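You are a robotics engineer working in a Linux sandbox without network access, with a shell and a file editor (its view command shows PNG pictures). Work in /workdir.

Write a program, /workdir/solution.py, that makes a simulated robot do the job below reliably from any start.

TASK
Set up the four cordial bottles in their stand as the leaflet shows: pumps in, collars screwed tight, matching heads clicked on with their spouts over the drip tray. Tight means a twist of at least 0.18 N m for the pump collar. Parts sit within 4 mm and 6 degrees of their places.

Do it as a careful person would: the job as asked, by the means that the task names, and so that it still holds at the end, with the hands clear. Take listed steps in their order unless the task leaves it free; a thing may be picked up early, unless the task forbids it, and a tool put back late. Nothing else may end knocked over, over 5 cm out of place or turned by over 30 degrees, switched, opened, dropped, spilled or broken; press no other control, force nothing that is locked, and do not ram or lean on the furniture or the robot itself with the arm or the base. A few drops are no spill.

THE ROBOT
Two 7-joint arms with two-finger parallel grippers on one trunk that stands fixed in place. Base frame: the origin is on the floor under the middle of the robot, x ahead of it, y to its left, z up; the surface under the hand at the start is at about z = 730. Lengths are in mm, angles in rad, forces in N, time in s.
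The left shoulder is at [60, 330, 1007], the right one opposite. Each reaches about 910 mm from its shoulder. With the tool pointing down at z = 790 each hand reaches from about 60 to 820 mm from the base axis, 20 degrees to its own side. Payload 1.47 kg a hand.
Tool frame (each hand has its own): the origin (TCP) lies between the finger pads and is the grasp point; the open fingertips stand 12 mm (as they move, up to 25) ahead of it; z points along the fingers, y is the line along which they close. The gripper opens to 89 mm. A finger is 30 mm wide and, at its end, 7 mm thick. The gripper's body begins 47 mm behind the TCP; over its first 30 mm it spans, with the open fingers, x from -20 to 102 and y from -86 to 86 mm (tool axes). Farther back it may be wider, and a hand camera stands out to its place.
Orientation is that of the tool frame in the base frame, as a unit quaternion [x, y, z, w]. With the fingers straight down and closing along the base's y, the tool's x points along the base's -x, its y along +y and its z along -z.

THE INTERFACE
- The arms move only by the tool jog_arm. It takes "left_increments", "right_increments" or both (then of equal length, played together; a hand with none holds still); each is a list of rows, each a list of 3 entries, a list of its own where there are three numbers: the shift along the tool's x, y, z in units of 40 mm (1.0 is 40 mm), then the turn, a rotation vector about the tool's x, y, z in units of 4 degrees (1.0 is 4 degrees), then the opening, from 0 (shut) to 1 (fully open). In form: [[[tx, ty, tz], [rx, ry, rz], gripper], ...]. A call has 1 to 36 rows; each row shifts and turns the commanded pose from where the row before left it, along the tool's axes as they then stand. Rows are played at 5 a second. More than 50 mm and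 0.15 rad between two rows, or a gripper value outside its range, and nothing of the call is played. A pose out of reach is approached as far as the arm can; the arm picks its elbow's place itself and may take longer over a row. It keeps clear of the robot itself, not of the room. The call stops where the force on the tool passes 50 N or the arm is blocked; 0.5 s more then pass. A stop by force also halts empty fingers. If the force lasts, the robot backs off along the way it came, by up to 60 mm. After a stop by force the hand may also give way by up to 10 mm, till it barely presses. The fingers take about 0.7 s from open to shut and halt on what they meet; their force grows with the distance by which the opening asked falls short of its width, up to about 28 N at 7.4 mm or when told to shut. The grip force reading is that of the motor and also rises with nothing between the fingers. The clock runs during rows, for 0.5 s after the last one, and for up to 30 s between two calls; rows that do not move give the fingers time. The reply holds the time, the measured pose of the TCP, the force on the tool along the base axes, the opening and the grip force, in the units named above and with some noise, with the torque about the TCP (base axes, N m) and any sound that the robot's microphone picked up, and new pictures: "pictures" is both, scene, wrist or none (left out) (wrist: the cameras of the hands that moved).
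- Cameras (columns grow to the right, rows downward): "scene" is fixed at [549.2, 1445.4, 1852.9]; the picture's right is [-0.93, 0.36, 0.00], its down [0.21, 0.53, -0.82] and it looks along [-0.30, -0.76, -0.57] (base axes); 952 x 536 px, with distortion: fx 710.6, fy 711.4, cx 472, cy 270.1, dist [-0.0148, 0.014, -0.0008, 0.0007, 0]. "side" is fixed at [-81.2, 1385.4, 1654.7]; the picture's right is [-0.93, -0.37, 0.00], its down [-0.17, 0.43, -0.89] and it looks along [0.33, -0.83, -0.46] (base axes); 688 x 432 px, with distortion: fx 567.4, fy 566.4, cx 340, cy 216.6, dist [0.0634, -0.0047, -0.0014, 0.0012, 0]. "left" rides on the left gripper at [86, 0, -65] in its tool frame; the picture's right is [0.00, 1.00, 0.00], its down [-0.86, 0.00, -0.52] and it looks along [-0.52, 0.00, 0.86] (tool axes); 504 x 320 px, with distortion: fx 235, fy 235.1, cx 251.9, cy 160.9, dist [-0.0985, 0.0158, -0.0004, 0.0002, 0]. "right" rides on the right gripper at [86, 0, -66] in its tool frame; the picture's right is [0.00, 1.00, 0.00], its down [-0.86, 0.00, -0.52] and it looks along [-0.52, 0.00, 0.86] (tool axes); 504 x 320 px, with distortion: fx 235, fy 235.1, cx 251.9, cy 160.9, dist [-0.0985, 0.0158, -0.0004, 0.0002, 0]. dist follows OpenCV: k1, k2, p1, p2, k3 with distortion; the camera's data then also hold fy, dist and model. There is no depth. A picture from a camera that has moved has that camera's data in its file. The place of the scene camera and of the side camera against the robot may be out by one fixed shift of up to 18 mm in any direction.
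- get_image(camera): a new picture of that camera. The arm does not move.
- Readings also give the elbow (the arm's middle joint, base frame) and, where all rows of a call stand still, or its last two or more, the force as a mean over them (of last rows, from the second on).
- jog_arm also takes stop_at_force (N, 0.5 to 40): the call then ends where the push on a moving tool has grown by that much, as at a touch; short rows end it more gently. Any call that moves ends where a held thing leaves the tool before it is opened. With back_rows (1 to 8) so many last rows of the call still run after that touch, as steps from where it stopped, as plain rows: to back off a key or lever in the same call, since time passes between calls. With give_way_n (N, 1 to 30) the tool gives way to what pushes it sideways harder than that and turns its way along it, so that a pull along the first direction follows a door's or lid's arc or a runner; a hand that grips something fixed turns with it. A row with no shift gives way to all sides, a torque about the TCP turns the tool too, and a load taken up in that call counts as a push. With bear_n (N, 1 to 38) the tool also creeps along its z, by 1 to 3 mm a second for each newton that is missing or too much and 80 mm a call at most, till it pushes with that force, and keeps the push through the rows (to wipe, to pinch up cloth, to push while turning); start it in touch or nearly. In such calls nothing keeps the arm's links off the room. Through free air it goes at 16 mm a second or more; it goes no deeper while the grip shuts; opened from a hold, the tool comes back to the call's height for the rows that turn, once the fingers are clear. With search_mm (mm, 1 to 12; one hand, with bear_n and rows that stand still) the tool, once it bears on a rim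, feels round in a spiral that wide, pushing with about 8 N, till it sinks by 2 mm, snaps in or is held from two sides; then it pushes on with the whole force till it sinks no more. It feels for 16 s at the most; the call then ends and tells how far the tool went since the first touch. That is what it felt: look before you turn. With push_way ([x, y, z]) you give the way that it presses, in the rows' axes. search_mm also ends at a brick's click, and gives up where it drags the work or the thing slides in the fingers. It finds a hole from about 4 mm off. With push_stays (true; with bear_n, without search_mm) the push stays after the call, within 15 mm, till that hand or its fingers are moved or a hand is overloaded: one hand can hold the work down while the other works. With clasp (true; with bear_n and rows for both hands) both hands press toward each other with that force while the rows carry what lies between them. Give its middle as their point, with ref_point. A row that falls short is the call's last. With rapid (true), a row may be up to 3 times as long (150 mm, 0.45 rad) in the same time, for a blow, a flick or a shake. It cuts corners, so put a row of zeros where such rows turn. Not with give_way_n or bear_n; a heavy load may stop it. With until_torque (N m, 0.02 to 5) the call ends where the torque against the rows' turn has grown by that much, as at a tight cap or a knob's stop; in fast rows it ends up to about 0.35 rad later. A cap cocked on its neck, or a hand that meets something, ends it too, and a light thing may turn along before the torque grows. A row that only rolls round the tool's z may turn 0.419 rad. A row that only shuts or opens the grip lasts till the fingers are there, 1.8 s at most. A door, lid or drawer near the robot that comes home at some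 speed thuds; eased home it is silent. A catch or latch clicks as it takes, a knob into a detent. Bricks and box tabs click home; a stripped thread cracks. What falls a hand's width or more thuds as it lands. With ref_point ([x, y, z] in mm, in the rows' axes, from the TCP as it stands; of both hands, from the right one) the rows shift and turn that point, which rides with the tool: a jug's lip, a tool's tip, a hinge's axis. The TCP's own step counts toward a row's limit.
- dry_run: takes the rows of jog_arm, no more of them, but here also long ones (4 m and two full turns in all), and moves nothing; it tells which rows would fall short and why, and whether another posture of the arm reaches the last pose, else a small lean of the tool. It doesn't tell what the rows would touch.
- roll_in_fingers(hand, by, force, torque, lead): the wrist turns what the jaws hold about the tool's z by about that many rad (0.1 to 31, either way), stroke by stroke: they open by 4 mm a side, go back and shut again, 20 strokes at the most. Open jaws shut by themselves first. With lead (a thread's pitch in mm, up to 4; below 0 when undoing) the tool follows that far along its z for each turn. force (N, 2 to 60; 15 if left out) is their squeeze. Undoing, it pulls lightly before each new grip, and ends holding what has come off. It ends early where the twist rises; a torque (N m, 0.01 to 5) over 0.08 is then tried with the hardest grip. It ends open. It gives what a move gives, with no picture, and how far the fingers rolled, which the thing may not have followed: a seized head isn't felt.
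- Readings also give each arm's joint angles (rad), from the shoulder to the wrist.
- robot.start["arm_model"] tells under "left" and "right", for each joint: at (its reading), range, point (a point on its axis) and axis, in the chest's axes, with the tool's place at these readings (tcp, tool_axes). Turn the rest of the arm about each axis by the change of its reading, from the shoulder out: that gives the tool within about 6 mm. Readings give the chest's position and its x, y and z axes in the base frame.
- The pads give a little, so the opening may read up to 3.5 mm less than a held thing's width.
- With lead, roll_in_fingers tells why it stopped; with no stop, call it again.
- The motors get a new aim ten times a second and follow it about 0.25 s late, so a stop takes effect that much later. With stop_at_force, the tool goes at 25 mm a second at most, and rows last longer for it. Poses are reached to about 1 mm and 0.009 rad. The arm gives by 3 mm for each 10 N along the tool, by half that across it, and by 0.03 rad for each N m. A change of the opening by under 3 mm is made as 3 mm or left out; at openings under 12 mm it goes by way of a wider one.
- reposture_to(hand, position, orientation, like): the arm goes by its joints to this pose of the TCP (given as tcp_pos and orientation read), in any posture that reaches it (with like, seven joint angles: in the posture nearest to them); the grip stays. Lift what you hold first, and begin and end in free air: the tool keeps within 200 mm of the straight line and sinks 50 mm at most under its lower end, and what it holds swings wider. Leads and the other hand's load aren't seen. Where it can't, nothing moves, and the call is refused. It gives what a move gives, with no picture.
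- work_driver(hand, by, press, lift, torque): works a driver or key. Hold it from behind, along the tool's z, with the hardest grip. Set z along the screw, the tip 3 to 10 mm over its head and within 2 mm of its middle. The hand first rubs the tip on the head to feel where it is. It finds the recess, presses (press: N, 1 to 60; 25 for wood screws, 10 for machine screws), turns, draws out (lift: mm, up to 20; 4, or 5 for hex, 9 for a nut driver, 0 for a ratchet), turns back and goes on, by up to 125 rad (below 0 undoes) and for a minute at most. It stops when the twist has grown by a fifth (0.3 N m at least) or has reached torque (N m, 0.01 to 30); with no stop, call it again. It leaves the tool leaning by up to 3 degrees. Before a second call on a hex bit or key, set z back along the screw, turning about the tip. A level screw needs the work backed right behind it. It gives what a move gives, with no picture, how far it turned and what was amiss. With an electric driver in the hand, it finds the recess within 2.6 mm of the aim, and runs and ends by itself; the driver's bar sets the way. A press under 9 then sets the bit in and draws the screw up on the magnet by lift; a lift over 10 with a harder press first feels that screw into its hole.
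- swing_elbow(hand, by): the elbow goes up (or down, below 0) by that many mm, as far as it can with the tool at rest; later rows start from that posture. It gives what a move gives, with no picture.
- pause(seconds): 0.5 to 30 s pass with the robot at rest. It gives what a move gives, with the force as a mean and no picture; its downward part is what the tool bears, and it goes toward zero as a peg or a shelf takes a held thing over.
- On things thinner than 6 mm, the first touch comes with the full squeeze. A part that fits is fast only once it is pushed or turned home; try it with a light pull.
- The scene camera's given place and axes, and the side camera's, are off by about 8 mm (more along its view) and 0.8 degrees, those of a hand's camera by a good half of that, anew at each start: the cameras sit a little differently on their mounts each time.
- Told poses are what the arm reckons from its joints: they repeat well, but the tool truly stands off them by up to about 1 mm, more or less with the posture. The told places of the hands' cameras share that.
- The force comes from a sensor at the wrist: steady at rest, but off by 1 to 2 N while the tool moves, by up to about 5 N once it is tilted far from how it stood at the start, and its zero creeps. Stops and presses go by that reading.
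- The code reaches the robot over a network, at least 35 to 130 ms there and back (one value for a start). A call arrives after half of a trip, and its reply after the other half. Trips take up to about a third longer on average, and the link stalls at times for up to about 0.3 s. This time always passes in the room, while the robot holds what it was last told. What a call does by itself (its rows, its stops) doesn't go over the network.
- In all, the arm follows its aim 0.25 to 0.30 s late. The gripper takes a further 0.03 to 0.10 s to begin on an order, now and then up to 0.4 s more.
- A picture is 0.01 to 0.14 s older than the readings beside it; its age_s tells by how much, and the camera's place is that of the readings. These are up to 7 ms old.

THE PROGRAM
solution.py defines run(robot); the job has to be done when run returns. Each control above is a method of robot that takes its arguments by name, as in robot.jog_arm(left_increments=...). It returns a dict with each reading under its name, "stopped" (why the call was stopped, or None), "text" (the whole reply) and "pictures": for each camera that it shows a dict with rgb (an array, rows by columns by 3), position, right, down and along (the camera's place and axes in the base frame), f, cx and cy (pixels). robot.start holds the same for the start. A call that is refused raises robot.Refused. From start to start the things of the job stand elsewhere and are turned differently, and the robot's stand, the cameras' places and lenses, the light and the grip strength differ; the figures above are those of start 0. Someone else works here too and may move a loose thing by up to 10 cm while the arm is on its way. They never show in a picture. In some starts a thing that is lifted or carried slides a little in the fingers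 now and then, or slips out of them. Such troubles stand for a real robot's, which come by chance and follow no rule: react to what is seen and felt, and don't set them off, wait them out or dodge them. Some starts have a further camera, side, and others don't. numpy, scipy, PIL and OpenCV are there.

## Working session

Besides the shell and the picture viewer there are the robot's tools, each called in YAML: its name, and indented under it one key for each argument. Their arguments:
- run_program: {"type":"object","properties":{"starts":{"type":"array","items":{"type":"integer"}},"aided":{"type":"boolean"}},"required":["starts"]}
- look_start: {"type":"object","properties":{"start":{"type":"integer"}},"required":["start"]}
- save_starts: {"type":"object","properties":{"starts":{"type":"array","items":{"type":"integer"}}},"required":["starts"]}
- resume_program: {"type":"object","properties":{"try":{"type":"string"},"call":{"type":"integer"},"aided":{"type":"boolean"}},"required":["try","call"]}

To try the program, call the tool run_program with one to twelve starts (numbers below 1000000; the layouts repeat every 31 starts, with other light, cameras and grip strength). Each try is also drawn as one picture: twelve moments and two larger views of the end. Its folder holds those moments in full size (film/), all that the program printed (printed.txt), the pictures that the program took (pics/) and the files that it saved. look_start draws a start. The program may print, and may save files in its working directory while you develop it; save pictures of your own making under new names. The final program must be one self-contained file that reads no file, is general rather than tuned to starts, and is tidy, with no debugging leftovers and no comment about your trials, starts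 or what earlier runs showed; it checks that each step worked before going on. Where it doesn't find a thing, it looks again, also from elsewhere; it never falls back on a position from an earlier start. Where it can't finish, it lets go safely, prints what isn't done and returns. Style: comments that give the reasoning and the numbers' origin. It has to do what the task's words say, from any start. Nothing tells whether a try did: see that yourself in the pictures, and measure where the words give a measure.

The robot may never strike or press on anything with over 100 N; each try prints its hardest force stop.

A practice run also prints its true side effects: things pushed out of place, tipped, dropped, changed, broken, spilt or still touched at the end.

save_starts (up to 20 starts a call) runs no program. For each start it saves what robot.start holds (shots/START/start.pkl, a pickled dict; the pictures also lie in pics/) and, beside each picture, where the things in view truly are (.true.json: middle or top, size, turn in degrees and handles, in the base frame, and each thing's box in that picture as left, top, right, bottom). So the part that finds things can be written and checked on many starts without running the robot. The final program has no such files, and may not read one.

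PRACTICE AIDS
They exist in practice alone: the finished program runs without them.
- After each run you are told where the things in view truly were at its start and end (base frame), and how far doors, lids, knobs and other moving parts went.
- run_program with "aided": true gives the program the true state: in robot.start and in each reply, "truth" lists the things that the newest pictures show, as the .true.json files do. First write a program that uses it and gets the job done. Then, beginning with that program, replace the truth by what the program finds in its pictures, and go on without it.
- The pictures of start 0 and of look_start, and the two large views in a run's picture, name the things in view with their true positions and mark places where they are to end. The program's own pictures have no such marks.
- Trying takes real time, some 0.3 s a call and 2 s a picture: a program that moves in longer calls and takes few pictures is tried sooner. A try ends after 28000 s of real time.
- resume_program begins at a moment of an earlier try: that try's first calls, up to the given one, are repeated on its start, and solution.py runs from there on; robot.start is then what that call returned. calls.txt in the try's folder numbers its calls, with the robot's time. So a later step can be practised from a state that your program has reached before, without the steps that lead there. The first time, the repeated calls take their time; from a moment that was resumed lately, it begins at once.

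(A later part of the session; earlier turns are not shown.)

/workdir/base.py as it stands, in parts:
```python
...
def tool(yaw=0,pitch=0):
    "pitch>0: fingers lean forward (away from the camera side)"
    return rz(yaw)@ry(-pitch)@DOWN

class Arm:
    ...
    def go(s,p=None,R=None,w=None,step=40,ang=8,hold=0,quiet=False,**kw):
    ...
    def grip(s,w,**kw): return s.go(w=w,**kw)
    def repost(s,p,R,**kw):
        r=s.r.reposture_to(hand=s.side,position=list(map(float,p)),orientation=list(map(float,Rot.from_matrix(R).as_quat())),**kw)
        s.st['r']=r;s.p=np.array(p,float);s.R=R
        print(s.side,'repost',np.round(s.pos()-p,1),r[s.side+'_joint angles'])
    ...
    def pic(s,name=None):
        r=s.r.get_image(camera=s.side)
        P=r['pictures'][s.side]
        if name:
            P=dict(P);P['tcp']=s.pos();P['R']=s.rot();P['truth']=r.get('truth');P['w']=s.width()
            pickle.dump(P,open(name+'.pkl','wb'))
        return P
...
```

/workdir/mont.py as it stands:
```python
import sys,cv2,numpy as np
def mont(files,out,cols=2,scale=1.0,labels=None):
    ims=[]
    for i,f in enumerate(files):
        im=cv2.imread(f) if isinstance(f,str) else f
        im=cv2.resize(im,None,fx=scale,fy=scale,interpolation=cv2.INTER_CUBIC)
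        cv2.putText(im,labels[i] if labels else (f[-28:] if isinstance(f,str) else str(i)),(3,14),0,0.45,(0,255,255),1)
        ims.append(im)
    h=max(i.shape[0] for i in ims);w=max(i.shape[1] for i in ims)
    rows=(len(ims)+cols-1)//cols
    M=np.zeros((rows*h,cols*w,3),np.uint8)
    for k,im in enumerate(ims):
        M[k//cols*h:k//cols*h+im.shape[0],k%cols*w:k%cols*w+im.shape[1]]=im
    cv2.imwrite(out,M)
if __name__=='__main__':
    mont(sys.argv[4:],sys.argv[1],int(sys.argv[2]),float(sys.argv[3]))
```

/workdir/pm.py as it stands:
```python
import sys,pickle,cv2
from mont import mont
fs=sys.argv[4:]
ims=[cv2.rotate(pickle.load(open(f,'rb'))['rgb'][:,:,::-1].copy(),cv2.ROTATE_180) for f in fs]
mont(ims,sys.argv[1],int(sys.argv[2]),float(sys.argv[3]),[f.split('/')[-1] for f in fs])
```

run_program:
  starts: [19]
  aided: true

```text
start 19: the program ran to its end; ended at 97 s after 86 calls; force stops 0; side effects: none; picture: runs/005_start19/film.png
truly, at the start (base frame, mm): bottle stand middle [469.0, 78.0, 758.0], turned -89.0 degrees; cordial bottle middle [403.0, 504.0, 807.0], turned 85.0 degrees; pump middle [600.0, -137.0, 825.0], turned -90.0 degrees; cordial bottle middle [396.0, 406.0, 807.0], turned -14.0 degrees; pump middle [600.0, -199.0, 825.0], turned -90.0 degrees; cordial bottle middle [359.0, 317.0, 807.0], turned 1.0 degrees; pump middle [600.0, -261.0, 825.0], turned -90.0 degrees; cordial bottle middle [505.0, 397.0, 807.0], turned 88.0 degrees; pump middle [600.0, -323.0, 825.0], turned -90.0 degrees; pump collar middle [536.0, -142.0, 745.0], turned -23.0 degrees; pump head middle [366.0, -219.0, 748.0], turned 83.0 degrees; pump collar middle [460.0, -141.0, 745.0], turned 132.0 degrees; pump head middle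 [329.0, -341.0, 742.0], turned 178.0 degrees; pump collar middle [517.0, -261.0, 745.0], turned 109.0 degrees; pump head middle [380.0, -121.0, 748.0], turned 123.0 degrees; pump collar middle [549.0, -322.0, 745.0], turned 178.0 degrees
truly, at the end (base frame, mm): bottle stand middle [469.0, 78.0, 758.0], turned -89.0 degrees; cordial bottle middle [403.0, 504.0, 807.0], turned 85.0 degrees; pump middle [600.0, -137.0, 825.0], turned -90.0 degrees; cordial bottle middle [396.0, 406.0, 807.0], turned -14.0 degrees; pump middle [600.0, -199.0, 825.0], turned -90.0 degrees; cordial bottle middle [359.0, 317.0, 807.0], turned 1.0 degrees; pump middle [600.0, -261.0, 825.0], turned -90.0 degrees; cordial bottle middle [505.0, 397.0, 807.0], turned 88.0 degrees; pump middle [600.0, -323.0, 825.0], turned -90.0 degrees; pump collar middle [536.0, -142.0, 745.0], turned -23.0 degrees; pump head middle [366.0, -219.0, 748.0], turned 83.0 degrees; pump collar middle [460.0, -141.0, 745.0], turned 132.0 degrees; pump head middle [329.0, -341.0, 742.0], turned 178.0 degrees; pump collar middle [517.0, -261.0, 745.0], turned 109.0 degrees; pump head middle [380.0, -121.0, 748.0], turned 123.0 degrees; pump collar middle [549.0, -322.0, 745.0], turned 178.0 degrees
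-0.02, 0.01] w 88.8 0.0 stop None []
right t 65.8 go [ 400. -180. 1000.] err [ 0.4  0.1 -0.1] [-0.11  0.23  0.23] F [-0.3, -0.2, 0.1] T [0.04, -0.04, 0.01] w 88.8 0.1 stop None []
right t 66.7 go [ 400. -180. 1000.] err [ 0.4  0.1 -0.1] [-0.11  0.23  0.23] F [-0.3, -0.1, -0.1] T [0.02, -0.05, 0.01] w 88.8 0.0 stop None []
right t 67.5 go [ 400. -180.  999.] err [ 0.3  0.  -0.4] [-0.11  0.23  0.23] F [-0.3, -0.2, 0.3] T [0.04, -0.05, 0.01] w 88.8 0.1 stop None []
right t 68.4 go [ 400. -180.  998.] err [ 0.7  0.1 -0.3] [-0.11  0.23  0.23] F [-0.6, -0.2, 0.0] T [0.03, -0.09, 0.01] w 88.8 0.2 stop None []
right t 69.3 go [ 400. -180.  999.] err [ 0.2  0.2 -0.1] [-0.11  0.23  0.23] F [-0.4, -0.1, -0.1] T [0.02, -0.07, 0.01] w 88.8 0.1 stop None []
right t 70.2 go [ 400. -180. 1000.] err [ 0.5  0.  -0.2] [-0.11  0.23  0.23] F [-0.4, -0.2, 0.5] T [0.03, -0.06, 0.0] w 88.8 0.0 stop None []
right t 71.1 go [ 400. -180.  980.] err [-0.1  0.4 -0.3] [-0.11  0.23  0.23] F [-0.3, -0.2, 0.5] T [0.02, -0.04, 0.0] w 88.8 0.0 stop None []
right t 71.9 go [ 400. -180.  980.] err [-0.2  0.4  0. ] [-0.11  0.23  0.23] F [-0.1, -0.3, 0.5] T [0.04, -0.03, 0.0] w 88.8 0.1 stop None []
right t 72.8 go [ 400. -180.  960.] err [ 0.2 -0.1 -0.1] [0.   0.23 0.11] F [-0.3, -0.1, 0.0] T [0.01, -0.05, 0.01] w 88.8 0.0 stop None []
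right t 73.7 go [ 400. -180. 1000.] err [-0.4 -0.1  0.2] [0.   0.11 0.11] F [-0.2, -0.7, 0.1] T [0.11, -0.03, 0.0] w 88.8 0.2 stop None []
left repost [-0.1 -0.3  0.1] [-0.112, -0.452, 0.148, 2.393, 1.063, 1.361, 1.258]
right t 80.0 go [ 400. -180. 1000.] err [-0.2  0.  -0.2] [-0.11  0.23  0.23] F [-0.2, 0.1, 0.6] T [0.0, -0.03, 0.01] w 88.8 0.1 stop None []
right t 83.8 go [ 400. -180. 1000.] err [0.3 0.4 0.2] [0.   0.16 0.16] F [0.2, -0.2, 0.3] T [0.02, 0.03, 0.0] w 88.8 0.0 stop None []
right t 85.8 go [ 400. -180. 1000.] err [0.3 0.5 0.3] [0.   0.16 0.16] F [0.1, -0.3, 0.2] T [0.04, 0.01, 0.0] w 40.0 0.0 stop None []
right t 87.8 go [ 400. -180. 1000.] err [0.3 0.5 0.3] [0.   0.16 0.16] F [0.2, -0.5, 0.1] T [0.07, 0.02, 0.0] w 0.0 22.6 stop None []
right t 90.4 go [ 400. -180. 1000.] err [0.3 0.3 0.2] [-0.11  0.04  0.23] F [0.2, -0.4, 0.2] T [0.06, 0.03, 0.01] w 40.0 0.0 stop None []
right t 93.0 go [ 400. -180. 1000.] err [0.2 0.4 0.1] [-0.11 -0.11  0.23] F [-0.2, -0.1, 0.2] T [0.02, -0.03, 0.01] w 40.0 0.0 stop None []
right t 96.7 go [ 400. -180. 1000.] err [0.  0.7 0.2] [ 0.08 -0.08  0.32] F [0.2, -0.6, -0.2] T [0.09, 0.03, 0.01] w 40.0 0.1 stop None []
```

```bash
cd /workdir; grep -A20 'small steps' runs/005_start19/printed.txt | cut -c1-120; grep short runs/005_start19/printed.txt | cut -c1-400;  python3 pm.py v/a.png 3 1.2 runs/005_start19/G{0_89,90_89,90_40,90_0,180_40,270_40}.pkl
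```

```text
small steps
right t 57.1 go [ 400.3 -180.  1000. ] err [ 0.   0.  -0.2] [-0.11  0.23  0.23] F [-0.3, -0.3, 0.2] T [0.05, -0.05, 0.01
right t 57.9 go [ 400.6 -180.  1000. ] err [-0.3  0.  -0.2] [-0.11  0.23  0.23] F [-0.5, -0.3, 0.2] T [0.06, -0.07, 0.01
right t 58.8 go [ 400.9 -180.  1000. ] err [-0.6  0.  -0.2] [-0.11  0.23  0.23] F [-0.4, -0.4, 0.1] T [0.06, -0.06, 0.0]
right t 59.7 go [ 400.6 -180.  1000. ] err [-0.3  0.  -0.2] [-0.11  0.23  0.23] F [-0.5, -0.2, 0.0] T [0.04, -0.09, 0.0]
right t 60.6 go [ 400.3 -180.  1000. ] err [ 0.   0.  -0.2] [-0.11  0.23  0.23] F [-0.4, -0.2, 0.2] T [0.03, -0.07, 0.0]
right t 61.4 go [ 400. -180. 1000.] err [ 0.3  0.  -0.2] [-0.11  0.23  0.23] F [-0.7, -0.4, 0.2] T [0.06, -0.11, 0.0] w 
right t 62.3 go [ 400.  -179.7 1000. ] err [ 0.3 -0.3 -0.2] [-0.11  0.23  0.23] F [-0.3, -0.3, 0.3] T [0.05, -0.06, 0.01
right t 63.2 go [ 400.  -179.4 1000. ] err [-0.5  0.8 -0.1] [-0.11  0.23  0.23] F [-0.4, -0.2, 0.0] T [0.04, -0.07, 0.01
right t 64.0 go [ 400.  -179.7 1000. ] err [-0.4  1.1 -0.1] [-0.11  0.23  0.23] F [-0.3, -0.2, 0.3] T [0.03, -0.05, 0.01
right t 64.9 go [ 400. -180. 1000.] err [ 0.4  0.1 -0.2] [0.   0.23 0.23] F [-0.1, -0.1, 0.1] T [0.01, -0.02, 0.01] w 88
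right t 65.8 go [ 400. -180. 1000.] err [ 0.4  0.1 -0.1] [-0.11  0.23  0.23] F [-0.3, -0.2, 0.1] T [0.04, -0.04, 0.01] w
right t 66.7 go [ 400. -180. 1000.] err [ 0.4  0.1 -0.1] [-0.11  0.23  0.23] F [-0.3, -0.1, -0.1] T [0.02, -0.05, 0.01] 
right t 67.5 go [ 400. -180.  999.] err [ 0.3  0.  -0.4] [-0.11  0.23  0.23] F [-0.3, -0.2, 0.3] T [0.04, -0.05, 0.01] w
right t 68.4 go [ 400. -180.  998.] err [ 0.7  0.1 -0.3] [-0.11  0.23  0.23] F [-0.6, -0.2, 0.0] T [0.03, -0.09, 0.01] w
right t 69.3 go [ 400. -180.  999.] err [ 0.2  0.2 -0.1] [-0.11  0.23  0.23] F [-0.4, -0.1, -0.1] T [0.02, -0.07, 0.01] 
right t 70.2 go [ 400. -180. 1000.] err [ 0.5  0.  -0.2] [-0.11  0.23  0.23] F [-0.4, -0.2, 0.5] T [0.03, -0.06, 0.0] w 
right t 71.1 go [ 400. -180.  980.] err [-0.1  0.4 -0.3] [-0.11  0.23  0.23] F [-0.3, -0.2, 0.5] T [0.02, -0.04, 0.0] w 
right t 71.9 go [ 400. -180.  980.] err [-0.2  0.4  0. ] [-0.11  0.23  0.23] F [-0.1, -0.3, 0.5] T [0.04, -0.03, 0.0] w 
right t 72.8 go [ 400. -180.  960.] err [ 0.2 -0.1 -0.1] [0.   0.23 0.11] F [-0.3, -0.1, 0.0] T [0.01, -0.05, 0.01] w 88
right t 73.7 go [ 400. -180. 1000.] err [-0.4 -0.1  0.2] [0.   0.11 0.11] F [-0.2, -0.7, 0.1] T [0.11, -0.03, 0.0] w 88.
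right t 23.4 go [ 352.3 -219.   809.9] err [ 9.9 -0.5  0.7] [-0.07  9.22 -0.25] F [-1.2, -0.3, 0.1] T [0.05, -0.17, 0.02] w 88.8 0.1 stop None ["right hand out of reach, approached as far as the arm can: row 3 (row 3: the arm would meet the robot's body; short by 7.0 mm and 0.122 rad)"]
```

View /workdir/v/a.png

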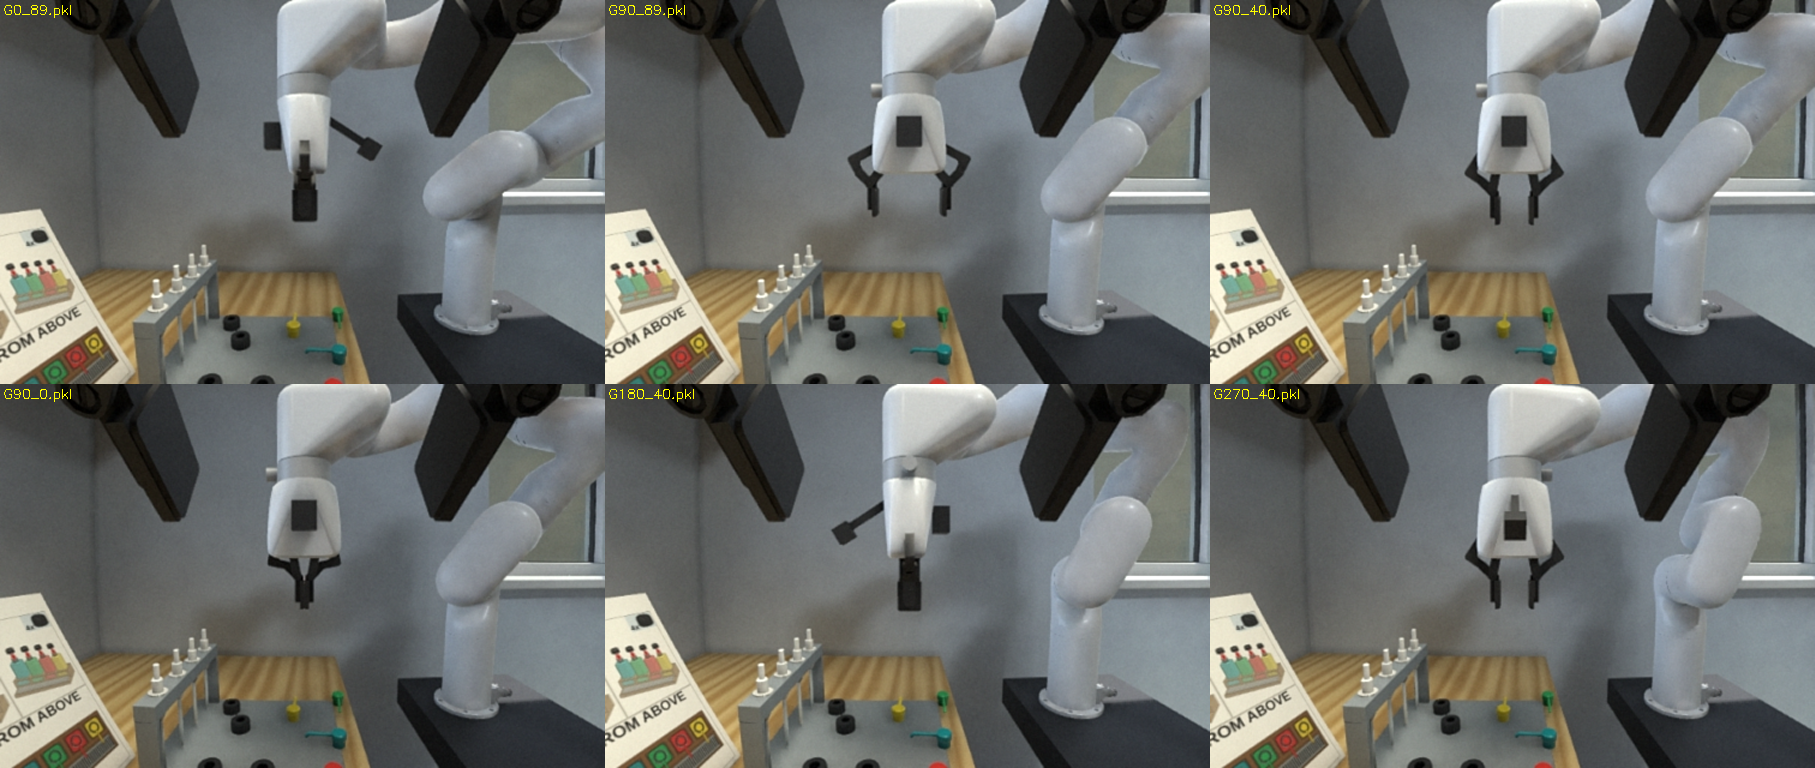

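```bash
cd /workdir; cat > cal.py <<'E'
import numpy as np, cv2, pickle, glob
from scipy.spatial.transform import Rotation as Rot
from scipy.optimize import least_squares
class V:
    def __init__(s,P,corr=np.zeros(6)):
        if isinstance(P,str): P=pickle.load(open(P,'rb'))
        s.P=P;s.rgb=P['rgb'];s.K=np.array([[P['f'],0,P['cx']],[0,P['fy'],P['cy']],[0,0,1]]);s.d=np.array(P['dist'],float)
        R=np.stack([P['right'],P['down'],P['along']],1);u,_,v=np.linalg.svd(R);s.R0=u@v;s.p0=np.array(P['position'],float);s.set(corr)
    def set(s,c):
        s.R=s.R0@Rot.from_rotvec(np.radians(c[3:6])).as_matrix();s.p=s.p0+s.R0@c[:3]
    def proj(s,X):
        q=(np.asarray(X,float)-s.p)@s.R;x=q[...,0]/q[...,2];y=q[...,1]/q[...,2];r2=x*x+y*y;k1,k2,p1,p2,_=s.d
        g=1+k1*r2+k2*r2*r2
        return np.stack([s.K[0,0]*(x*g+2*p1*x*y+p2*(r2+2*x*x))+s.K[0,2],s.K[1,1]*(y*g+p1*(r2+2*y*y)+2*p2*x*y)+s.K[1,2]],-1)
    def norm(s,uv):
        n=cv2.undistortPointsIter(np.asarray(uv,float).reshape(-1,1,2),s.K,s.d,None,None,(3,30,1e-9)).reshape(-1,2)
        n=np.c_[n,np.ones(len(n))];return n/np.linalg.norm(n,axis=1,keepdims=True)
    def rect(s,o,u,v,ur,vr,k=6,grid=10):
        a=np.arange(ur[0],ur[1],1/k);b=np.arange(vr[1],vr[0],-1/k)
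        X=np.array(o)+a[None,:,None]*np.array(u)+b[:,None,None]*np.array(v)
        m=s.proj(X).astype(np.float32)
        im=cv2.remap(s.rgb[:,:,::-1].copy(),m[...,0],m[...,1],cv2.INTER_CUBIC)
        im=(255*(im/255.)**0.7).astype(np.uint8)
        ov=im.copy()
        for t in range(int(np.ceil(ur[0]/grid))*grid,int(ur[1]),grid):
            x=int(round((t-ur[0])*k));cv2.line(ov,(x,0),(x,im.shape[0]),(255,0,255),1);cv2.putText(im,str(t),(x+1,im.shape[0]-3),0,0.36,(0,255,255),1);cv2.putText(ov,str(t),(x+1,im.shape[0]-3),0,0.36,(0,255,255),1)
        for t in range(int(np.ceil(vr[0]/grid))*grid,int(vr[1]),grid):
            y=int(round((vr[1]-t)*k));cv2.line(ov,(0,y),(im.shape[1],y),(255,0,255),1);cv2.putText(im,str(t),(1,y-2),0,0.36,(0,255,255),1);cv2.putText(ov,str(t),(1,y-2),0,0.36,(0,255,255),1)
        return cv2.addWeighted(im,0.7,ov,0.3,0)
def calib(views,verbose=True):
    sift=cv2.SIFT_create(contrastThreshold=0.02,enable_precise_upscale=True);F=[]
    for v in views:
        g=cv2.cvtColor(v.rgb,cv2.COLOR_RGB2GRAY);m=np.full(g.shape,255,np.uint8);m[195:,:190]=0;m[195:,315:]=0
        k,d=sift.detectAndCompute(g,m);F.append((v.norm([q.pt for q in k]),d))
    I,J,A,B=[],[],[],[]
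    bf=cv2.BFMatcher()
    for i in range(len(views)):
        for j in range(i):
            if np.linalg.norm(views[i].p0-views[j].p0)<30: continue
            for a,b in bf.knnMatch(F[i][1],F[j][1],k=2):
                if a.distance<0.7*b.distance: I.append(i);J.append(j);A.append(F[i][0][a.queryIdx]);B.append(F[j][0][a.trainIdx])
    I,J,A,B=map(np.array,(I,J,A,B))
    def res(c,k=slice(None)):
        for v in views:v.set(c)
        R=np.array([v.R for v in views]);p=np.array([v.p for v in views])
        a=np.einsum('nij,nj->ni',R[I[k]],A[k]);b=np.einsum('nij,nj->ni',R[J[k]],B[k]);t=p[I[k]]-p[J[k]]
        return 235*np.sum(np.cross(a,b)*t,1)/np.sqrt((np.cross(t,a)**2).sum(1)+(np.cross(t,b)**2).sum(1))
    c=np.zeros(6)
    for th,fs in ((12,2),(3,0.5),(1,0.25)):
        k=np.abs(res(c))<th
        o=least_squares(res,c,args=(k,),loss='cauchy',f_scale=fs);c=o.x
    r=res(c,k)
    if verbose: print('calib',c.round(2),'n',k.sum(),'of',len(k),'rms',r.std().round(2),'sd',(np.sqrt(np.diag(np.linalg.inv(o.jac.T@o.jac)))*r.std()).round(2))
    return c
if __name__=='__main__':
    L=[V(f) for f in sorted(glob.glob('runs/004_start19/L*.pkl'))];cl=calib(L);calib(L[::2]);calib(L[1::2])
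    R1=[V(f) for f in sorted(glob.glob('runs/005_start19/R*.pkl'))];R2=[V(f) for f in sorted(glob.glob('runs/004_start19/R0[0-7].pkl'))];calib(R1);calib(R2);cr=calib(R1+R2)
    pickle.dump((cl,cr),open('cal19.pkl','wb'))
    for v in (L[0],L[3],R1[0],R1[3]): print((v.P['R'].T@(v.p0-v.P['tcp'])).round(2),(v.P['R'].T@v.R0).round(4).T.tolist())
E
python3 cal.py
```

```text
calib [-0.18  1.39  4.51 -0.49  0.54 -0.05] n 692 of 1892 rms 0.34 sd [0.24 0.26 0.79 0.04 0.04 0.04]
calib [-0.21  0.04 10.12 -0.58  0.53 -0.31] n 175 of 477 rms 0.29 sd [0.52 0.65 1.6  0.08 0.11 0.1 ]
calib [ 1.36  4.27  6.17  0.13 -0.03  0.32] n 60 of 273 rms 0.32 sd [0.71 1.64 1.32 0.28 0.12 0.11]
calib [-4.41  1.55 -6.12 -0.07 -0.29  0.16] n 348 of 1312 rms 0.38 sd [0.47 0.48 0.55 0.08 0.08 0.04]
calib [-5.93 -0.79 -5.37 -0.52 -0.14  0.49] n 256 of 669 rms 0.37 sd [0.7  0.85 1.37 0.11 0.11 0.09]
calib [-6.03  0.72 -6.51 -0.31 -0.08  0.25] n 1138 of 3692 rms 0.36 sd [0.26 0.28 0.38 0.04 0.04 0.03]
[ 86.1   -0.73 -66.7 ] [[-0.0008, 1.0, -0.001], [-0.8565, -0.0012, -0.5161], [-0.5161, 0.0005, 0.8565]]
[ 86.05  -0.93 -67.03] [[0.0002, 1.0, 0.0007], [-0.8573, 0.0005, -0.5149], [-0.5149, -0.0005, 0.8573]]
[ 86.17  -1.03 -66.66] [[0.0004, 1.0, -0.0006], [-0.8552, 0.0001, -0.5183], [-0.5183, 0.0007, 0.8552]]
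[ 86.92  -0.61 -66.45] [[0.0013, 1.0, -0.0012], [-0.856, 0.0005, -0.517], [-0.517, 0.0017, 0.856]]
```

```bash
cd /workdir; python3 - <<'E'
from cal import *
np.set_printoptions(suppress=True,linewidth=150)
N=np.array([[0,1,0],[-.8562,0,-.5166],[-.5166,0,.8562]]).T
for f in sorted(glob.glob('runs/005_start19/[RW]*.pkl')):
    v=V(f);print(f[-7:],(v.P['R'].T@(v.p0-v.P['tcp'])).round(2),np.degrees(Rot.from_matrix(N.T@v.P['R'].T@v.R0).as_rotvec()).round(2),v.P['age_s'])
for s in range(0,31,3):
    d=pickle.load(open(f'shots/{s}/start.pkl','rb'));o=[]
    for h in('left','right'):
        v=V(d['pictures'][h]);R=Rot.from_quat(d[h+'_orientation']).as_matrix()
        o+=[(R.T@(v.p0-d[h+'_tcp_pos'])).round(1),np.degrees(Rot.from_matrix(N.T@R.T@v.R0).as_rotvec()).round(1)]
    print(s,*o,v.K[0,0],v.K[:2,2],v.d,d['left_gripper_width'])
E
```

```text
R00.pkl [ 86.17  -1.03 -66.66] [-0.11  0.04 -0.01] 0.113
R01.pkl [ 86.14  -0.83 -66.53] [ 0.    0.04 -0.  ] 0.097
R02.pkl [ 85.77  -1.04 -66.67] [ 0.07  0.16 -0.04] 0.09
R03.pkl [ 86.92  -0.61 -66.45] [-0.03  0.1  -0.03] 0.081
R04.pkl [ 87.01  -0.15 -66.62] [-0.03  0.06 -0.  ] 0.11
R05.pkl [ 85.98  -1.28 -65.8 ] [-0.02  0.15  0.03] 0.092
R06.pkl [ 86.21  -0.87 -66.05] [0.02 0.11 0.09] 0.099
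R07.pkl [ 86.08  -0.79 -66.49] [ 0.1  -0.05  0.13] 0.099
R08.pkl [ 86.    -0.79 -66.58] [-0.06  0.03 -0.01] 0.082
R09.pkl [ 86.02  -0.68 -66.77] [ 0.    0.05 -0.04] 0.088
R10.pkl [ 86.7   -0.05 -67.07] [-0.01 -0.04  0.13] 0.108
R11.pkl [ 86.8   -0.57 -66.7 ] [-0.12  0.12 -0.02] 0.089
R12.pkl [ 86.23  -0.07 -66.31] [ 0.14  0.14 -0.36] 0.093
R13.pkl [ 86.14  -0.98 -66.42] [-0.09  0.1   0.05] 0.094
R14.pkl [ 86.01  -0.43 -66.3 ] [ 0.11  0.03 -0.06] 0.088
R15.pkl [ 86.85  -1.11 -66.52] [-0.04  0.04  0.18] 0.111
W00.pkl [ 86.32  -0.99 -66.95] [ 0.05  0.08 -0.06] 0.095
W20.pkl [ 86.32  -0.99 -66.95] [ 0.05  0.08 -0.06] 0.088
W36.pkl [ 86.32  -0.99 -66.95] [ 0.05  0.08 -0.06] 0.094
W52.pkl [ 86.32  -0.99 -66.95] [ 0.04  0.08 -0.06] 0.1
W70.pkl [ 86.32  -0.99 -66.95] [ 0.05  0.08 -0.06] 0.086
W89.pkl [ 86.32  -0.99 -66.95] [ 0.05  0.08 -0.06] 0.081
0 [ 84.7  -0.2 -65.6] [-0.1  0.1  0. ] [ 85.9  -0.3 -66.5] [-0.1  0.1 -0. ] 235.0 [251.9 160.9] [-0.0985  0.0158 -0.0004  0.0002  0.    ] 88.7
3 [ 85.5  -0.7 -67.1] [-0. -0. -0.] [ 85.9  -0.9 -66.9] [-0. -0. -0.] 235.0 [251.9 160.9] [-0.0985  0.0158 -0.0004  0.0002  0.    ] 88.8
6 [ 87.   -0.5 -66.9] [-0.1  0.1  0. ] [ 87.   -0.6 -66.1] [-0.1  0.1 -0.1] 235.0 [251.9 160.9] [-0.0985  0.0158 -0.0004  0.0002  0.    ] 88.8
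9 [ 87.    1.  -67.1] [-0.1  0.1  0. ] [ 86.4   1.  -66.5] [-0.1  0.   0. ] 235.0 [251.9 160.9] [-0.0985  0.0158 -0.0004  0.0002  0.    ] 88.9
12 [ 86.1  -1.1 -66.7] [-0.1  0.1  0.1] [ 87.   -1.1 -66.7] [-0.1  0.1 -0. ] 235.0 [251.9 160.9] [-0.0985  0.0158 -0.0004  0.0002  0.    ] 88.8
15 [ 87.1   0.9 -67. ] [-0.1  0.   0. ] [ 86.8   1.3 -66.7] [-0.1 -0.1  0. ] 235.0 [251.9 160.9] [-0.0985  0.0158 -0.0004  0.0002  0.    ] 89.0
18 [ 87.2  -0.4 -67. ] [ 0.  -0.1 -0.1] [ 87.3  -0.1 -66.4] [ 0.  -0.  -0.1] 235.0 [251.9 160.9] [-0.0985  0.0158 -0.0004  0.0002  0.    ] 88.7
21 [ 86.7  -0.8 -66.7] [-0.1  0.1 -0. ] [ 87.3  -0.4 -66.5] [-0.1  0.1 -0. ] 235.0 [251.9 160.9] [-0.0985  0.0158 -0.0004  0.0002  0.    ] 88.7
24 [ 89.4  -0.6 -64.9] [-0.1 -0.  -0. ] [ 86.1  -0.7 -66.5] [-0.  0. -0.] 235.0 [251.9 160.9] [-0.0985  0.0158 -0.0004  0.0002  0.    ] 88.7
27 [ 87.4  -0.2 -66.7] [ 0.  -0.1 -0. ] [ 87.2  -0.  -66.4] [-0.  -0.1  0. ] 235.0 [251.9 160.9] [-0.0985  0.0158 -0.0004  0.0002  0.    ] 88.8
30 [ 86.3   0.8 -67. ] [0.1 0.1 0. ] [ 86.    0.6 -66.7] [ 0.1 -0.   0. ] 235.0 [251.9 160.9] [-0.0985  0.0158 -0.0004  0.0002  0.    ] 88.8
```

```bash
cd /workdir; python3 - <<'E'
from cal import *
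from mont import mont
cl,cr=pickle.load(open('cal19.pkl','rb'))
L=[V(f,cl) for f in sorted(glob.glob('runs/004_start19/L*.pkl'))]
a=np.radians(-89);u=np.array([np.cos(a),np.sin(a),0]);v=np.array([-np.sin(a),np.cos(a),0]);o=np.array([469,78,730.]);z=np.array([0,0,1.])
i1=L[6].rect(o+56*z,u,v,(-155,155),(-25,75),k=5)
i2=L[6].rect(o+10*z,u,v,(-155,155),(-75,65),k=5)
i3=L[7].rect(o-11*v,u,z,(-155,155),(-20,65),k=5)
cv2.imwrite('v/a.png',np.vstack([i1,i2,i3]))
E
```

```text
(no output)
```

View /workdir/v/a.png

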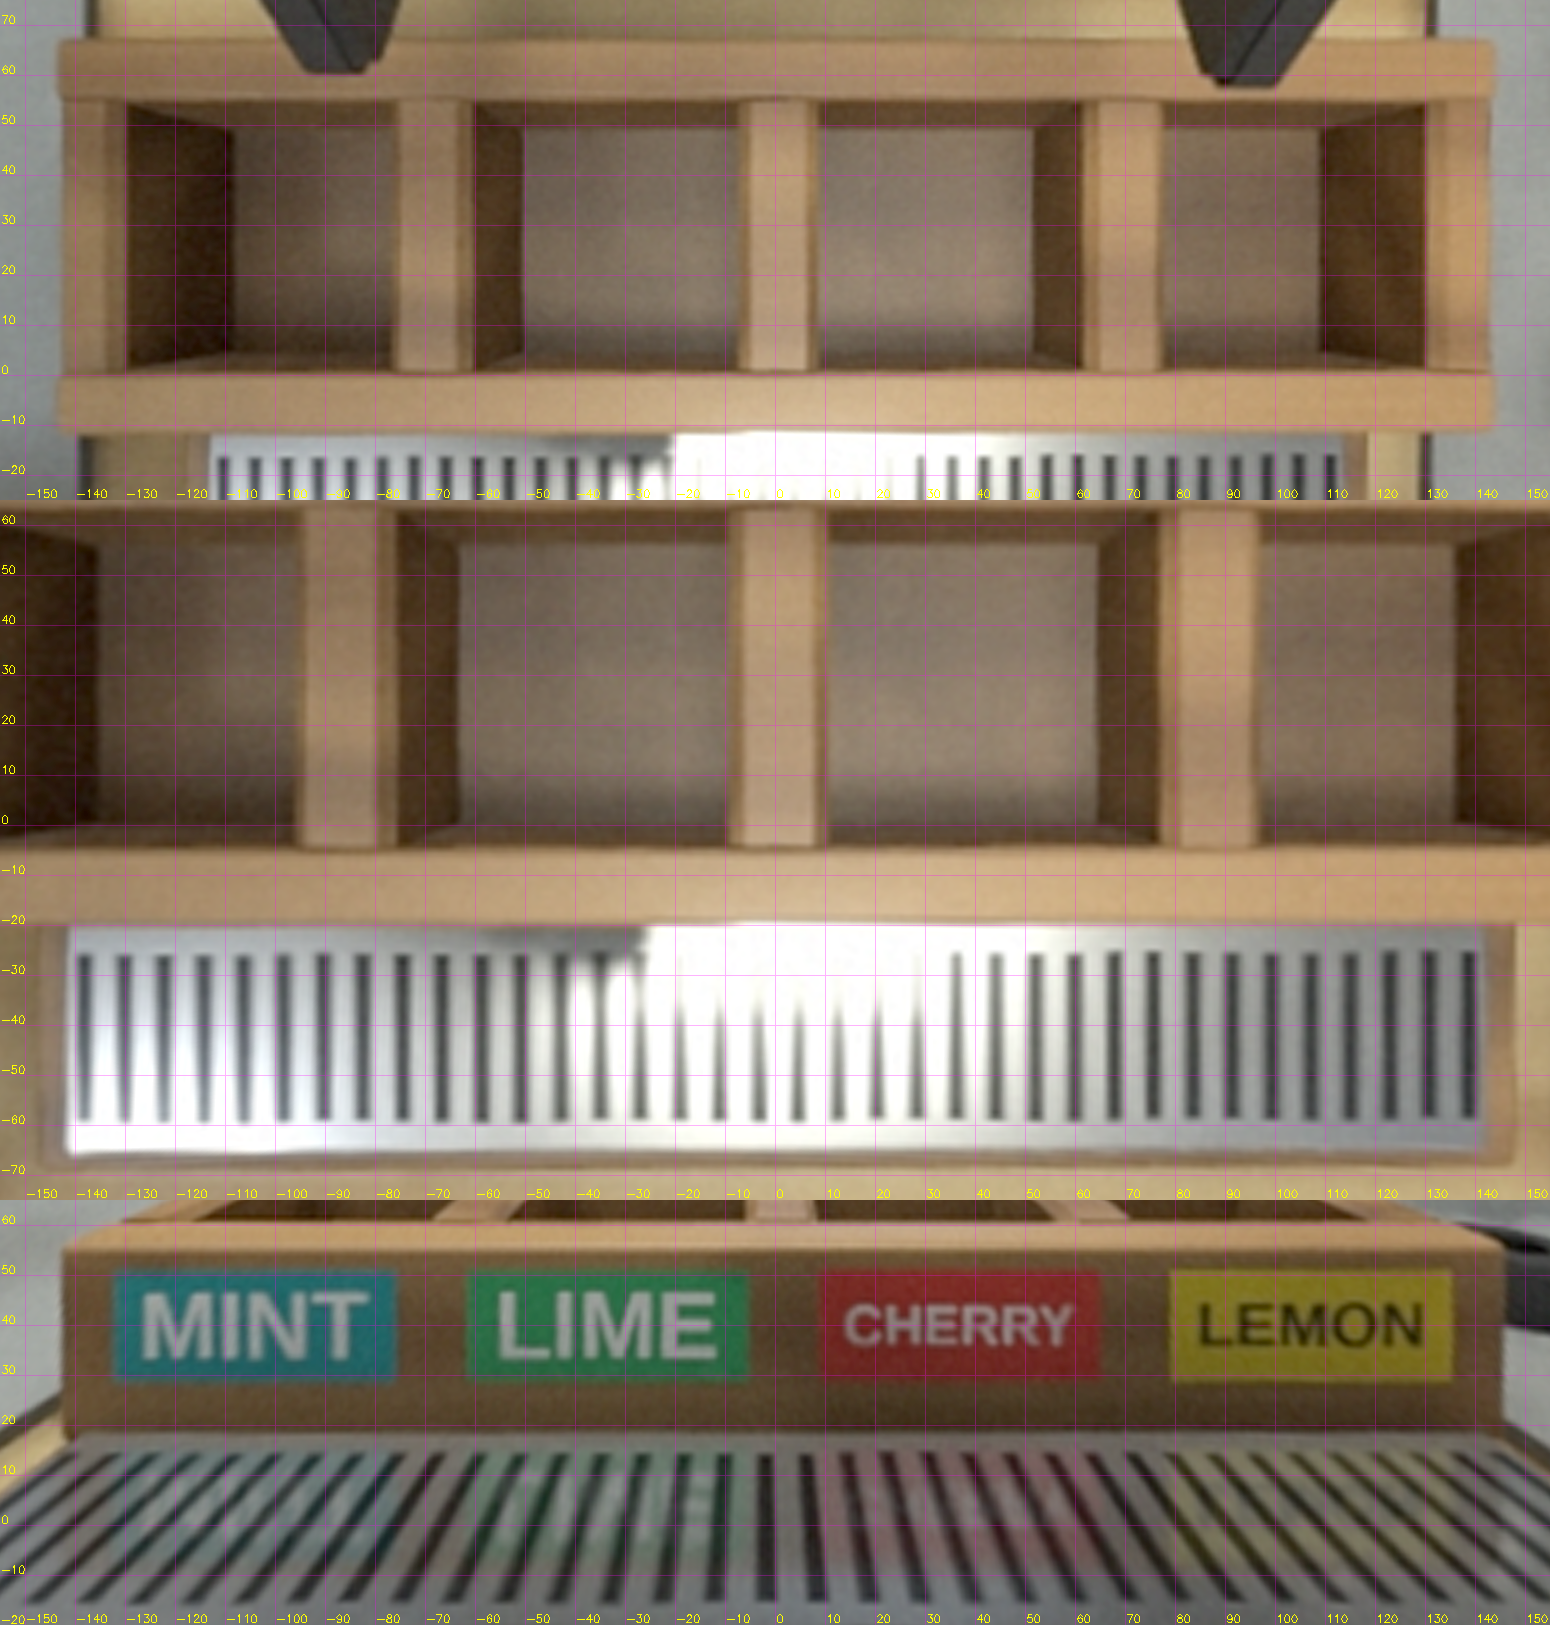

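```bash
cd /workdir; python3 - <<'E'
from cal import *
from mont import mont
cl,cr=pickle.load(open('cal19.pkl','rb'));cl[2]=2.5
L=[V(f,cl) for f in sorted(glob.glob('runs/004_start19/L*.pkl'))]
R=[V(f,cr) for f in sorted(glob.glob('runs/005_start19/R*.pkl'))]
z=np.array([0,0,1.]);X=np.array([1.,0,0]);Y=np.array([0,1.,0])
ims=[L[13].rect([505,397,736],X,z,(-35,35),(90,155),k=7),L[11].rect([505,397,878],X,Y,(-35,35),(-32,33),k=7),
R[6].rect([600,-199,744],-Y,z,(-35,35),(105,170),k=7),R[6].rect([600,-199,744],-Y,z,(-80,60),(-15,115),k=3.5),
R[9].rect([366,-219,736],-Y,z,(-35,35),(-20,45),k=7),R[14].rect([460,-141,736],-Y,z,(-35,35),(-20,45),k=7)]
mont(ims,'v/a.png',3,1)
G=[V('runs/005_start19/G%s.pkl'%n,cl) for n in ('0_89','90_89','90_40','90_0')]
ims=[]
for g,ax in zip(G,(0,1,1,1)):
    p,Rr,w=g.P['other'];ims.append(g.rect(p,Rr[:,ax],-Rr[:,2],(-70,110) if ax==0 else (-10,100),(-35,200),k=3.4))
cv2.imwrite('v/b.png',np.hstack(ims))
E
```

```text
(no output)
```

View /workdir/v/a.png

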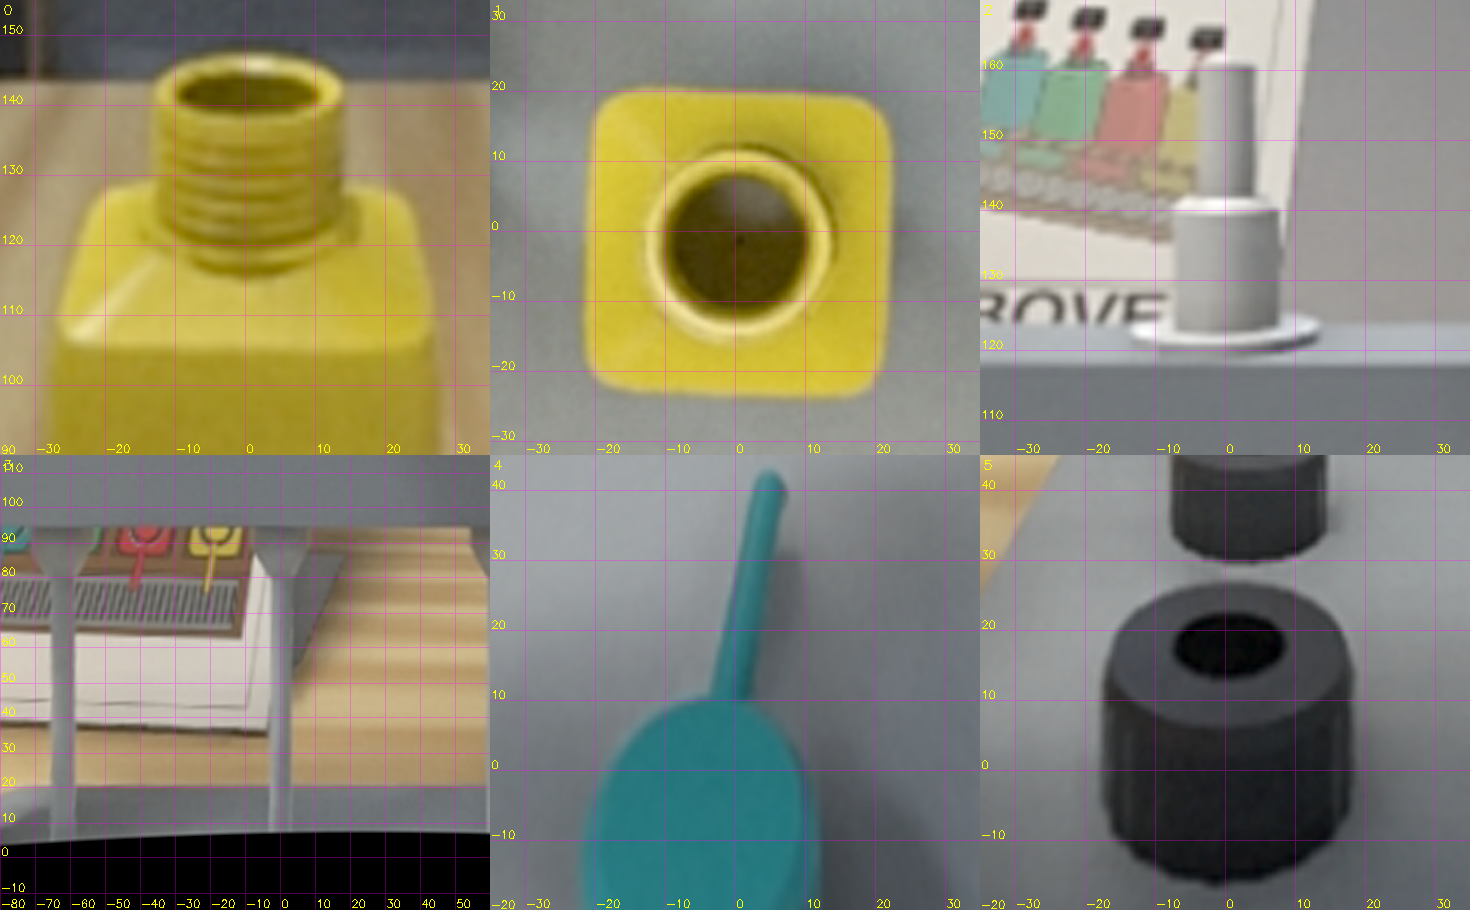

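View /workdir/v/b.png

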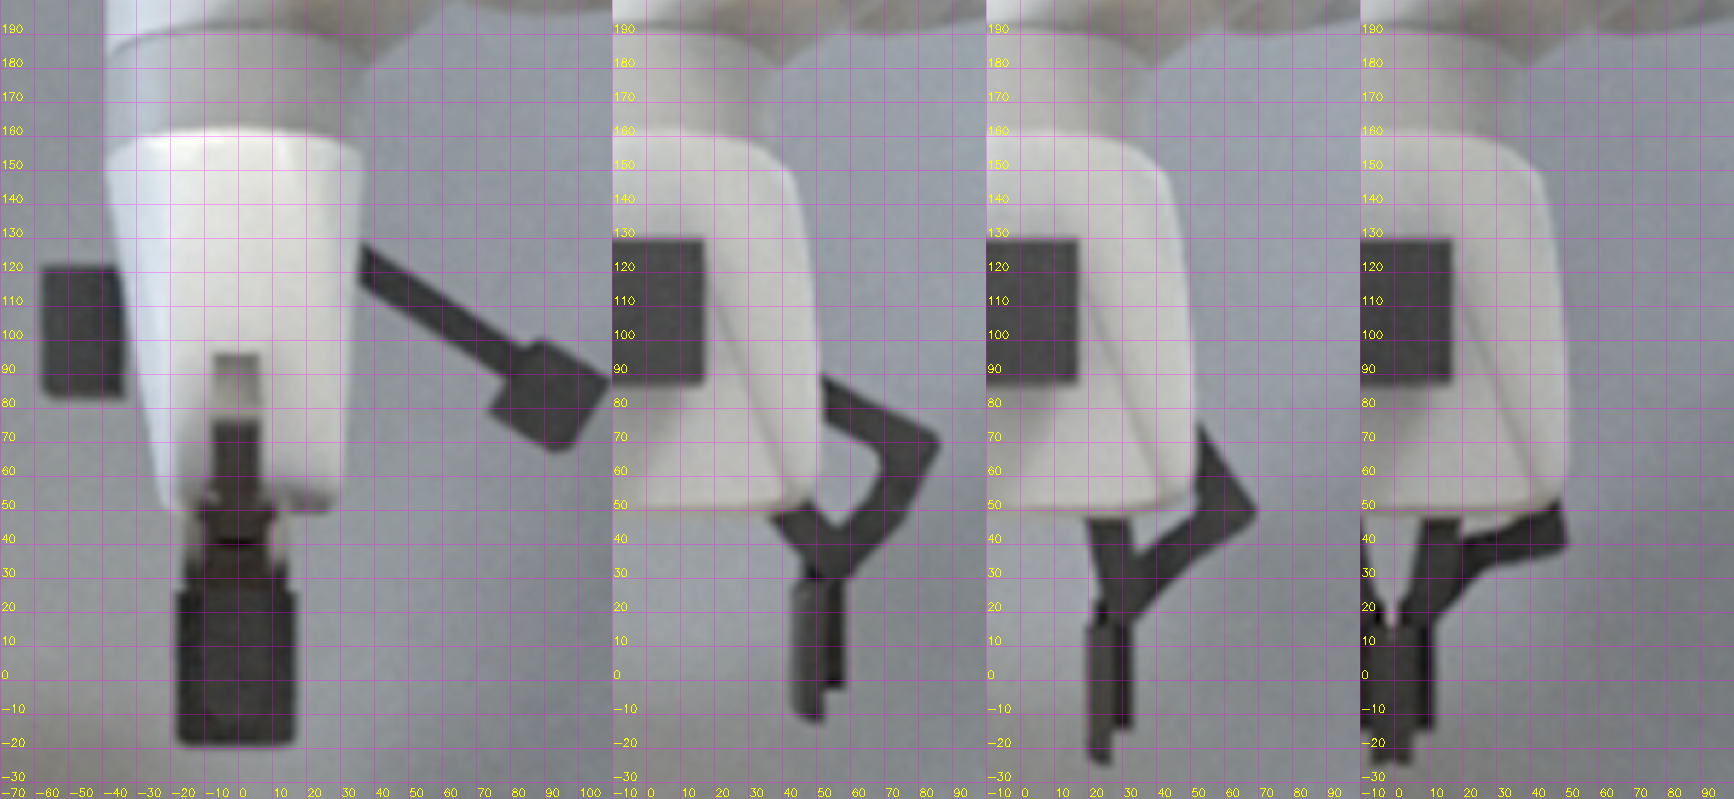

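```bash
cd /workdir
cat base.py > solution.py; cat >> solution.py <<'E'
def run(robot):
    st={'r':robot.start}
    L=Arm(robot,'left',st);R=Arm(robot,'right',st)
    def tr(n,i): 
        t=[t for t in robot.get_image(camera='side')['truth'] if t['name']==n]
        print('   TRUTH',[(x['centre'],x['yaw'],x['tilt'],x['foot_top_z']) for x in t if abs(x['centre'][1]+26)<40 or n=='bottle stand'])
    P=np.array([498.8,-26.5,0])
    Z=lambda p,z:[p[0],p[1],z]
    L.go([505,397,950],tool(88),w=72)
    L.go([505,397,838],step=20);L.grip(0)
    L.go([505,397,1000]);L.pic('b0');print(robot.pause(seconds=1)['left_force'])
    L.go(Z(P,1000),tool(91));L.go(Z(P,900));L.pic('b1')
    L.go(Z(P,830),stop_at_force=6)
    L.grip(66);L.go(Z(P,950));L.pic('b2');tr('cordial bottle',3)
    L.go([400,330,1050],tool(60),w=89)
    R.go([600,-137,960],tool(20),w=35);R.pic('p0')
    R.go([600,-137,896],step=20);R.grip(0);R.go([600,-137,1060],step=20);R.pic('p1')
    R.go(Z(P,1060));R.pic('p2');R.go(Z(P,900),stop_at_force=5)
    R.grip(35);R.go(Z(P,990));R.pic('p3');tr('pump',0)
    R.go([460,-141,990],w=55);R.go([460,-141,764]);R.grip(0);R.go([460,-141,990]);R.pic('c0')
    R.go(Z(P,990));R.go(Z(P,965));R.pic('c1');R.go(Z(P,890),stop_at_force=5);R.pic('c2');tr('pump collar',0)
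E
```

```text
(no output)
```

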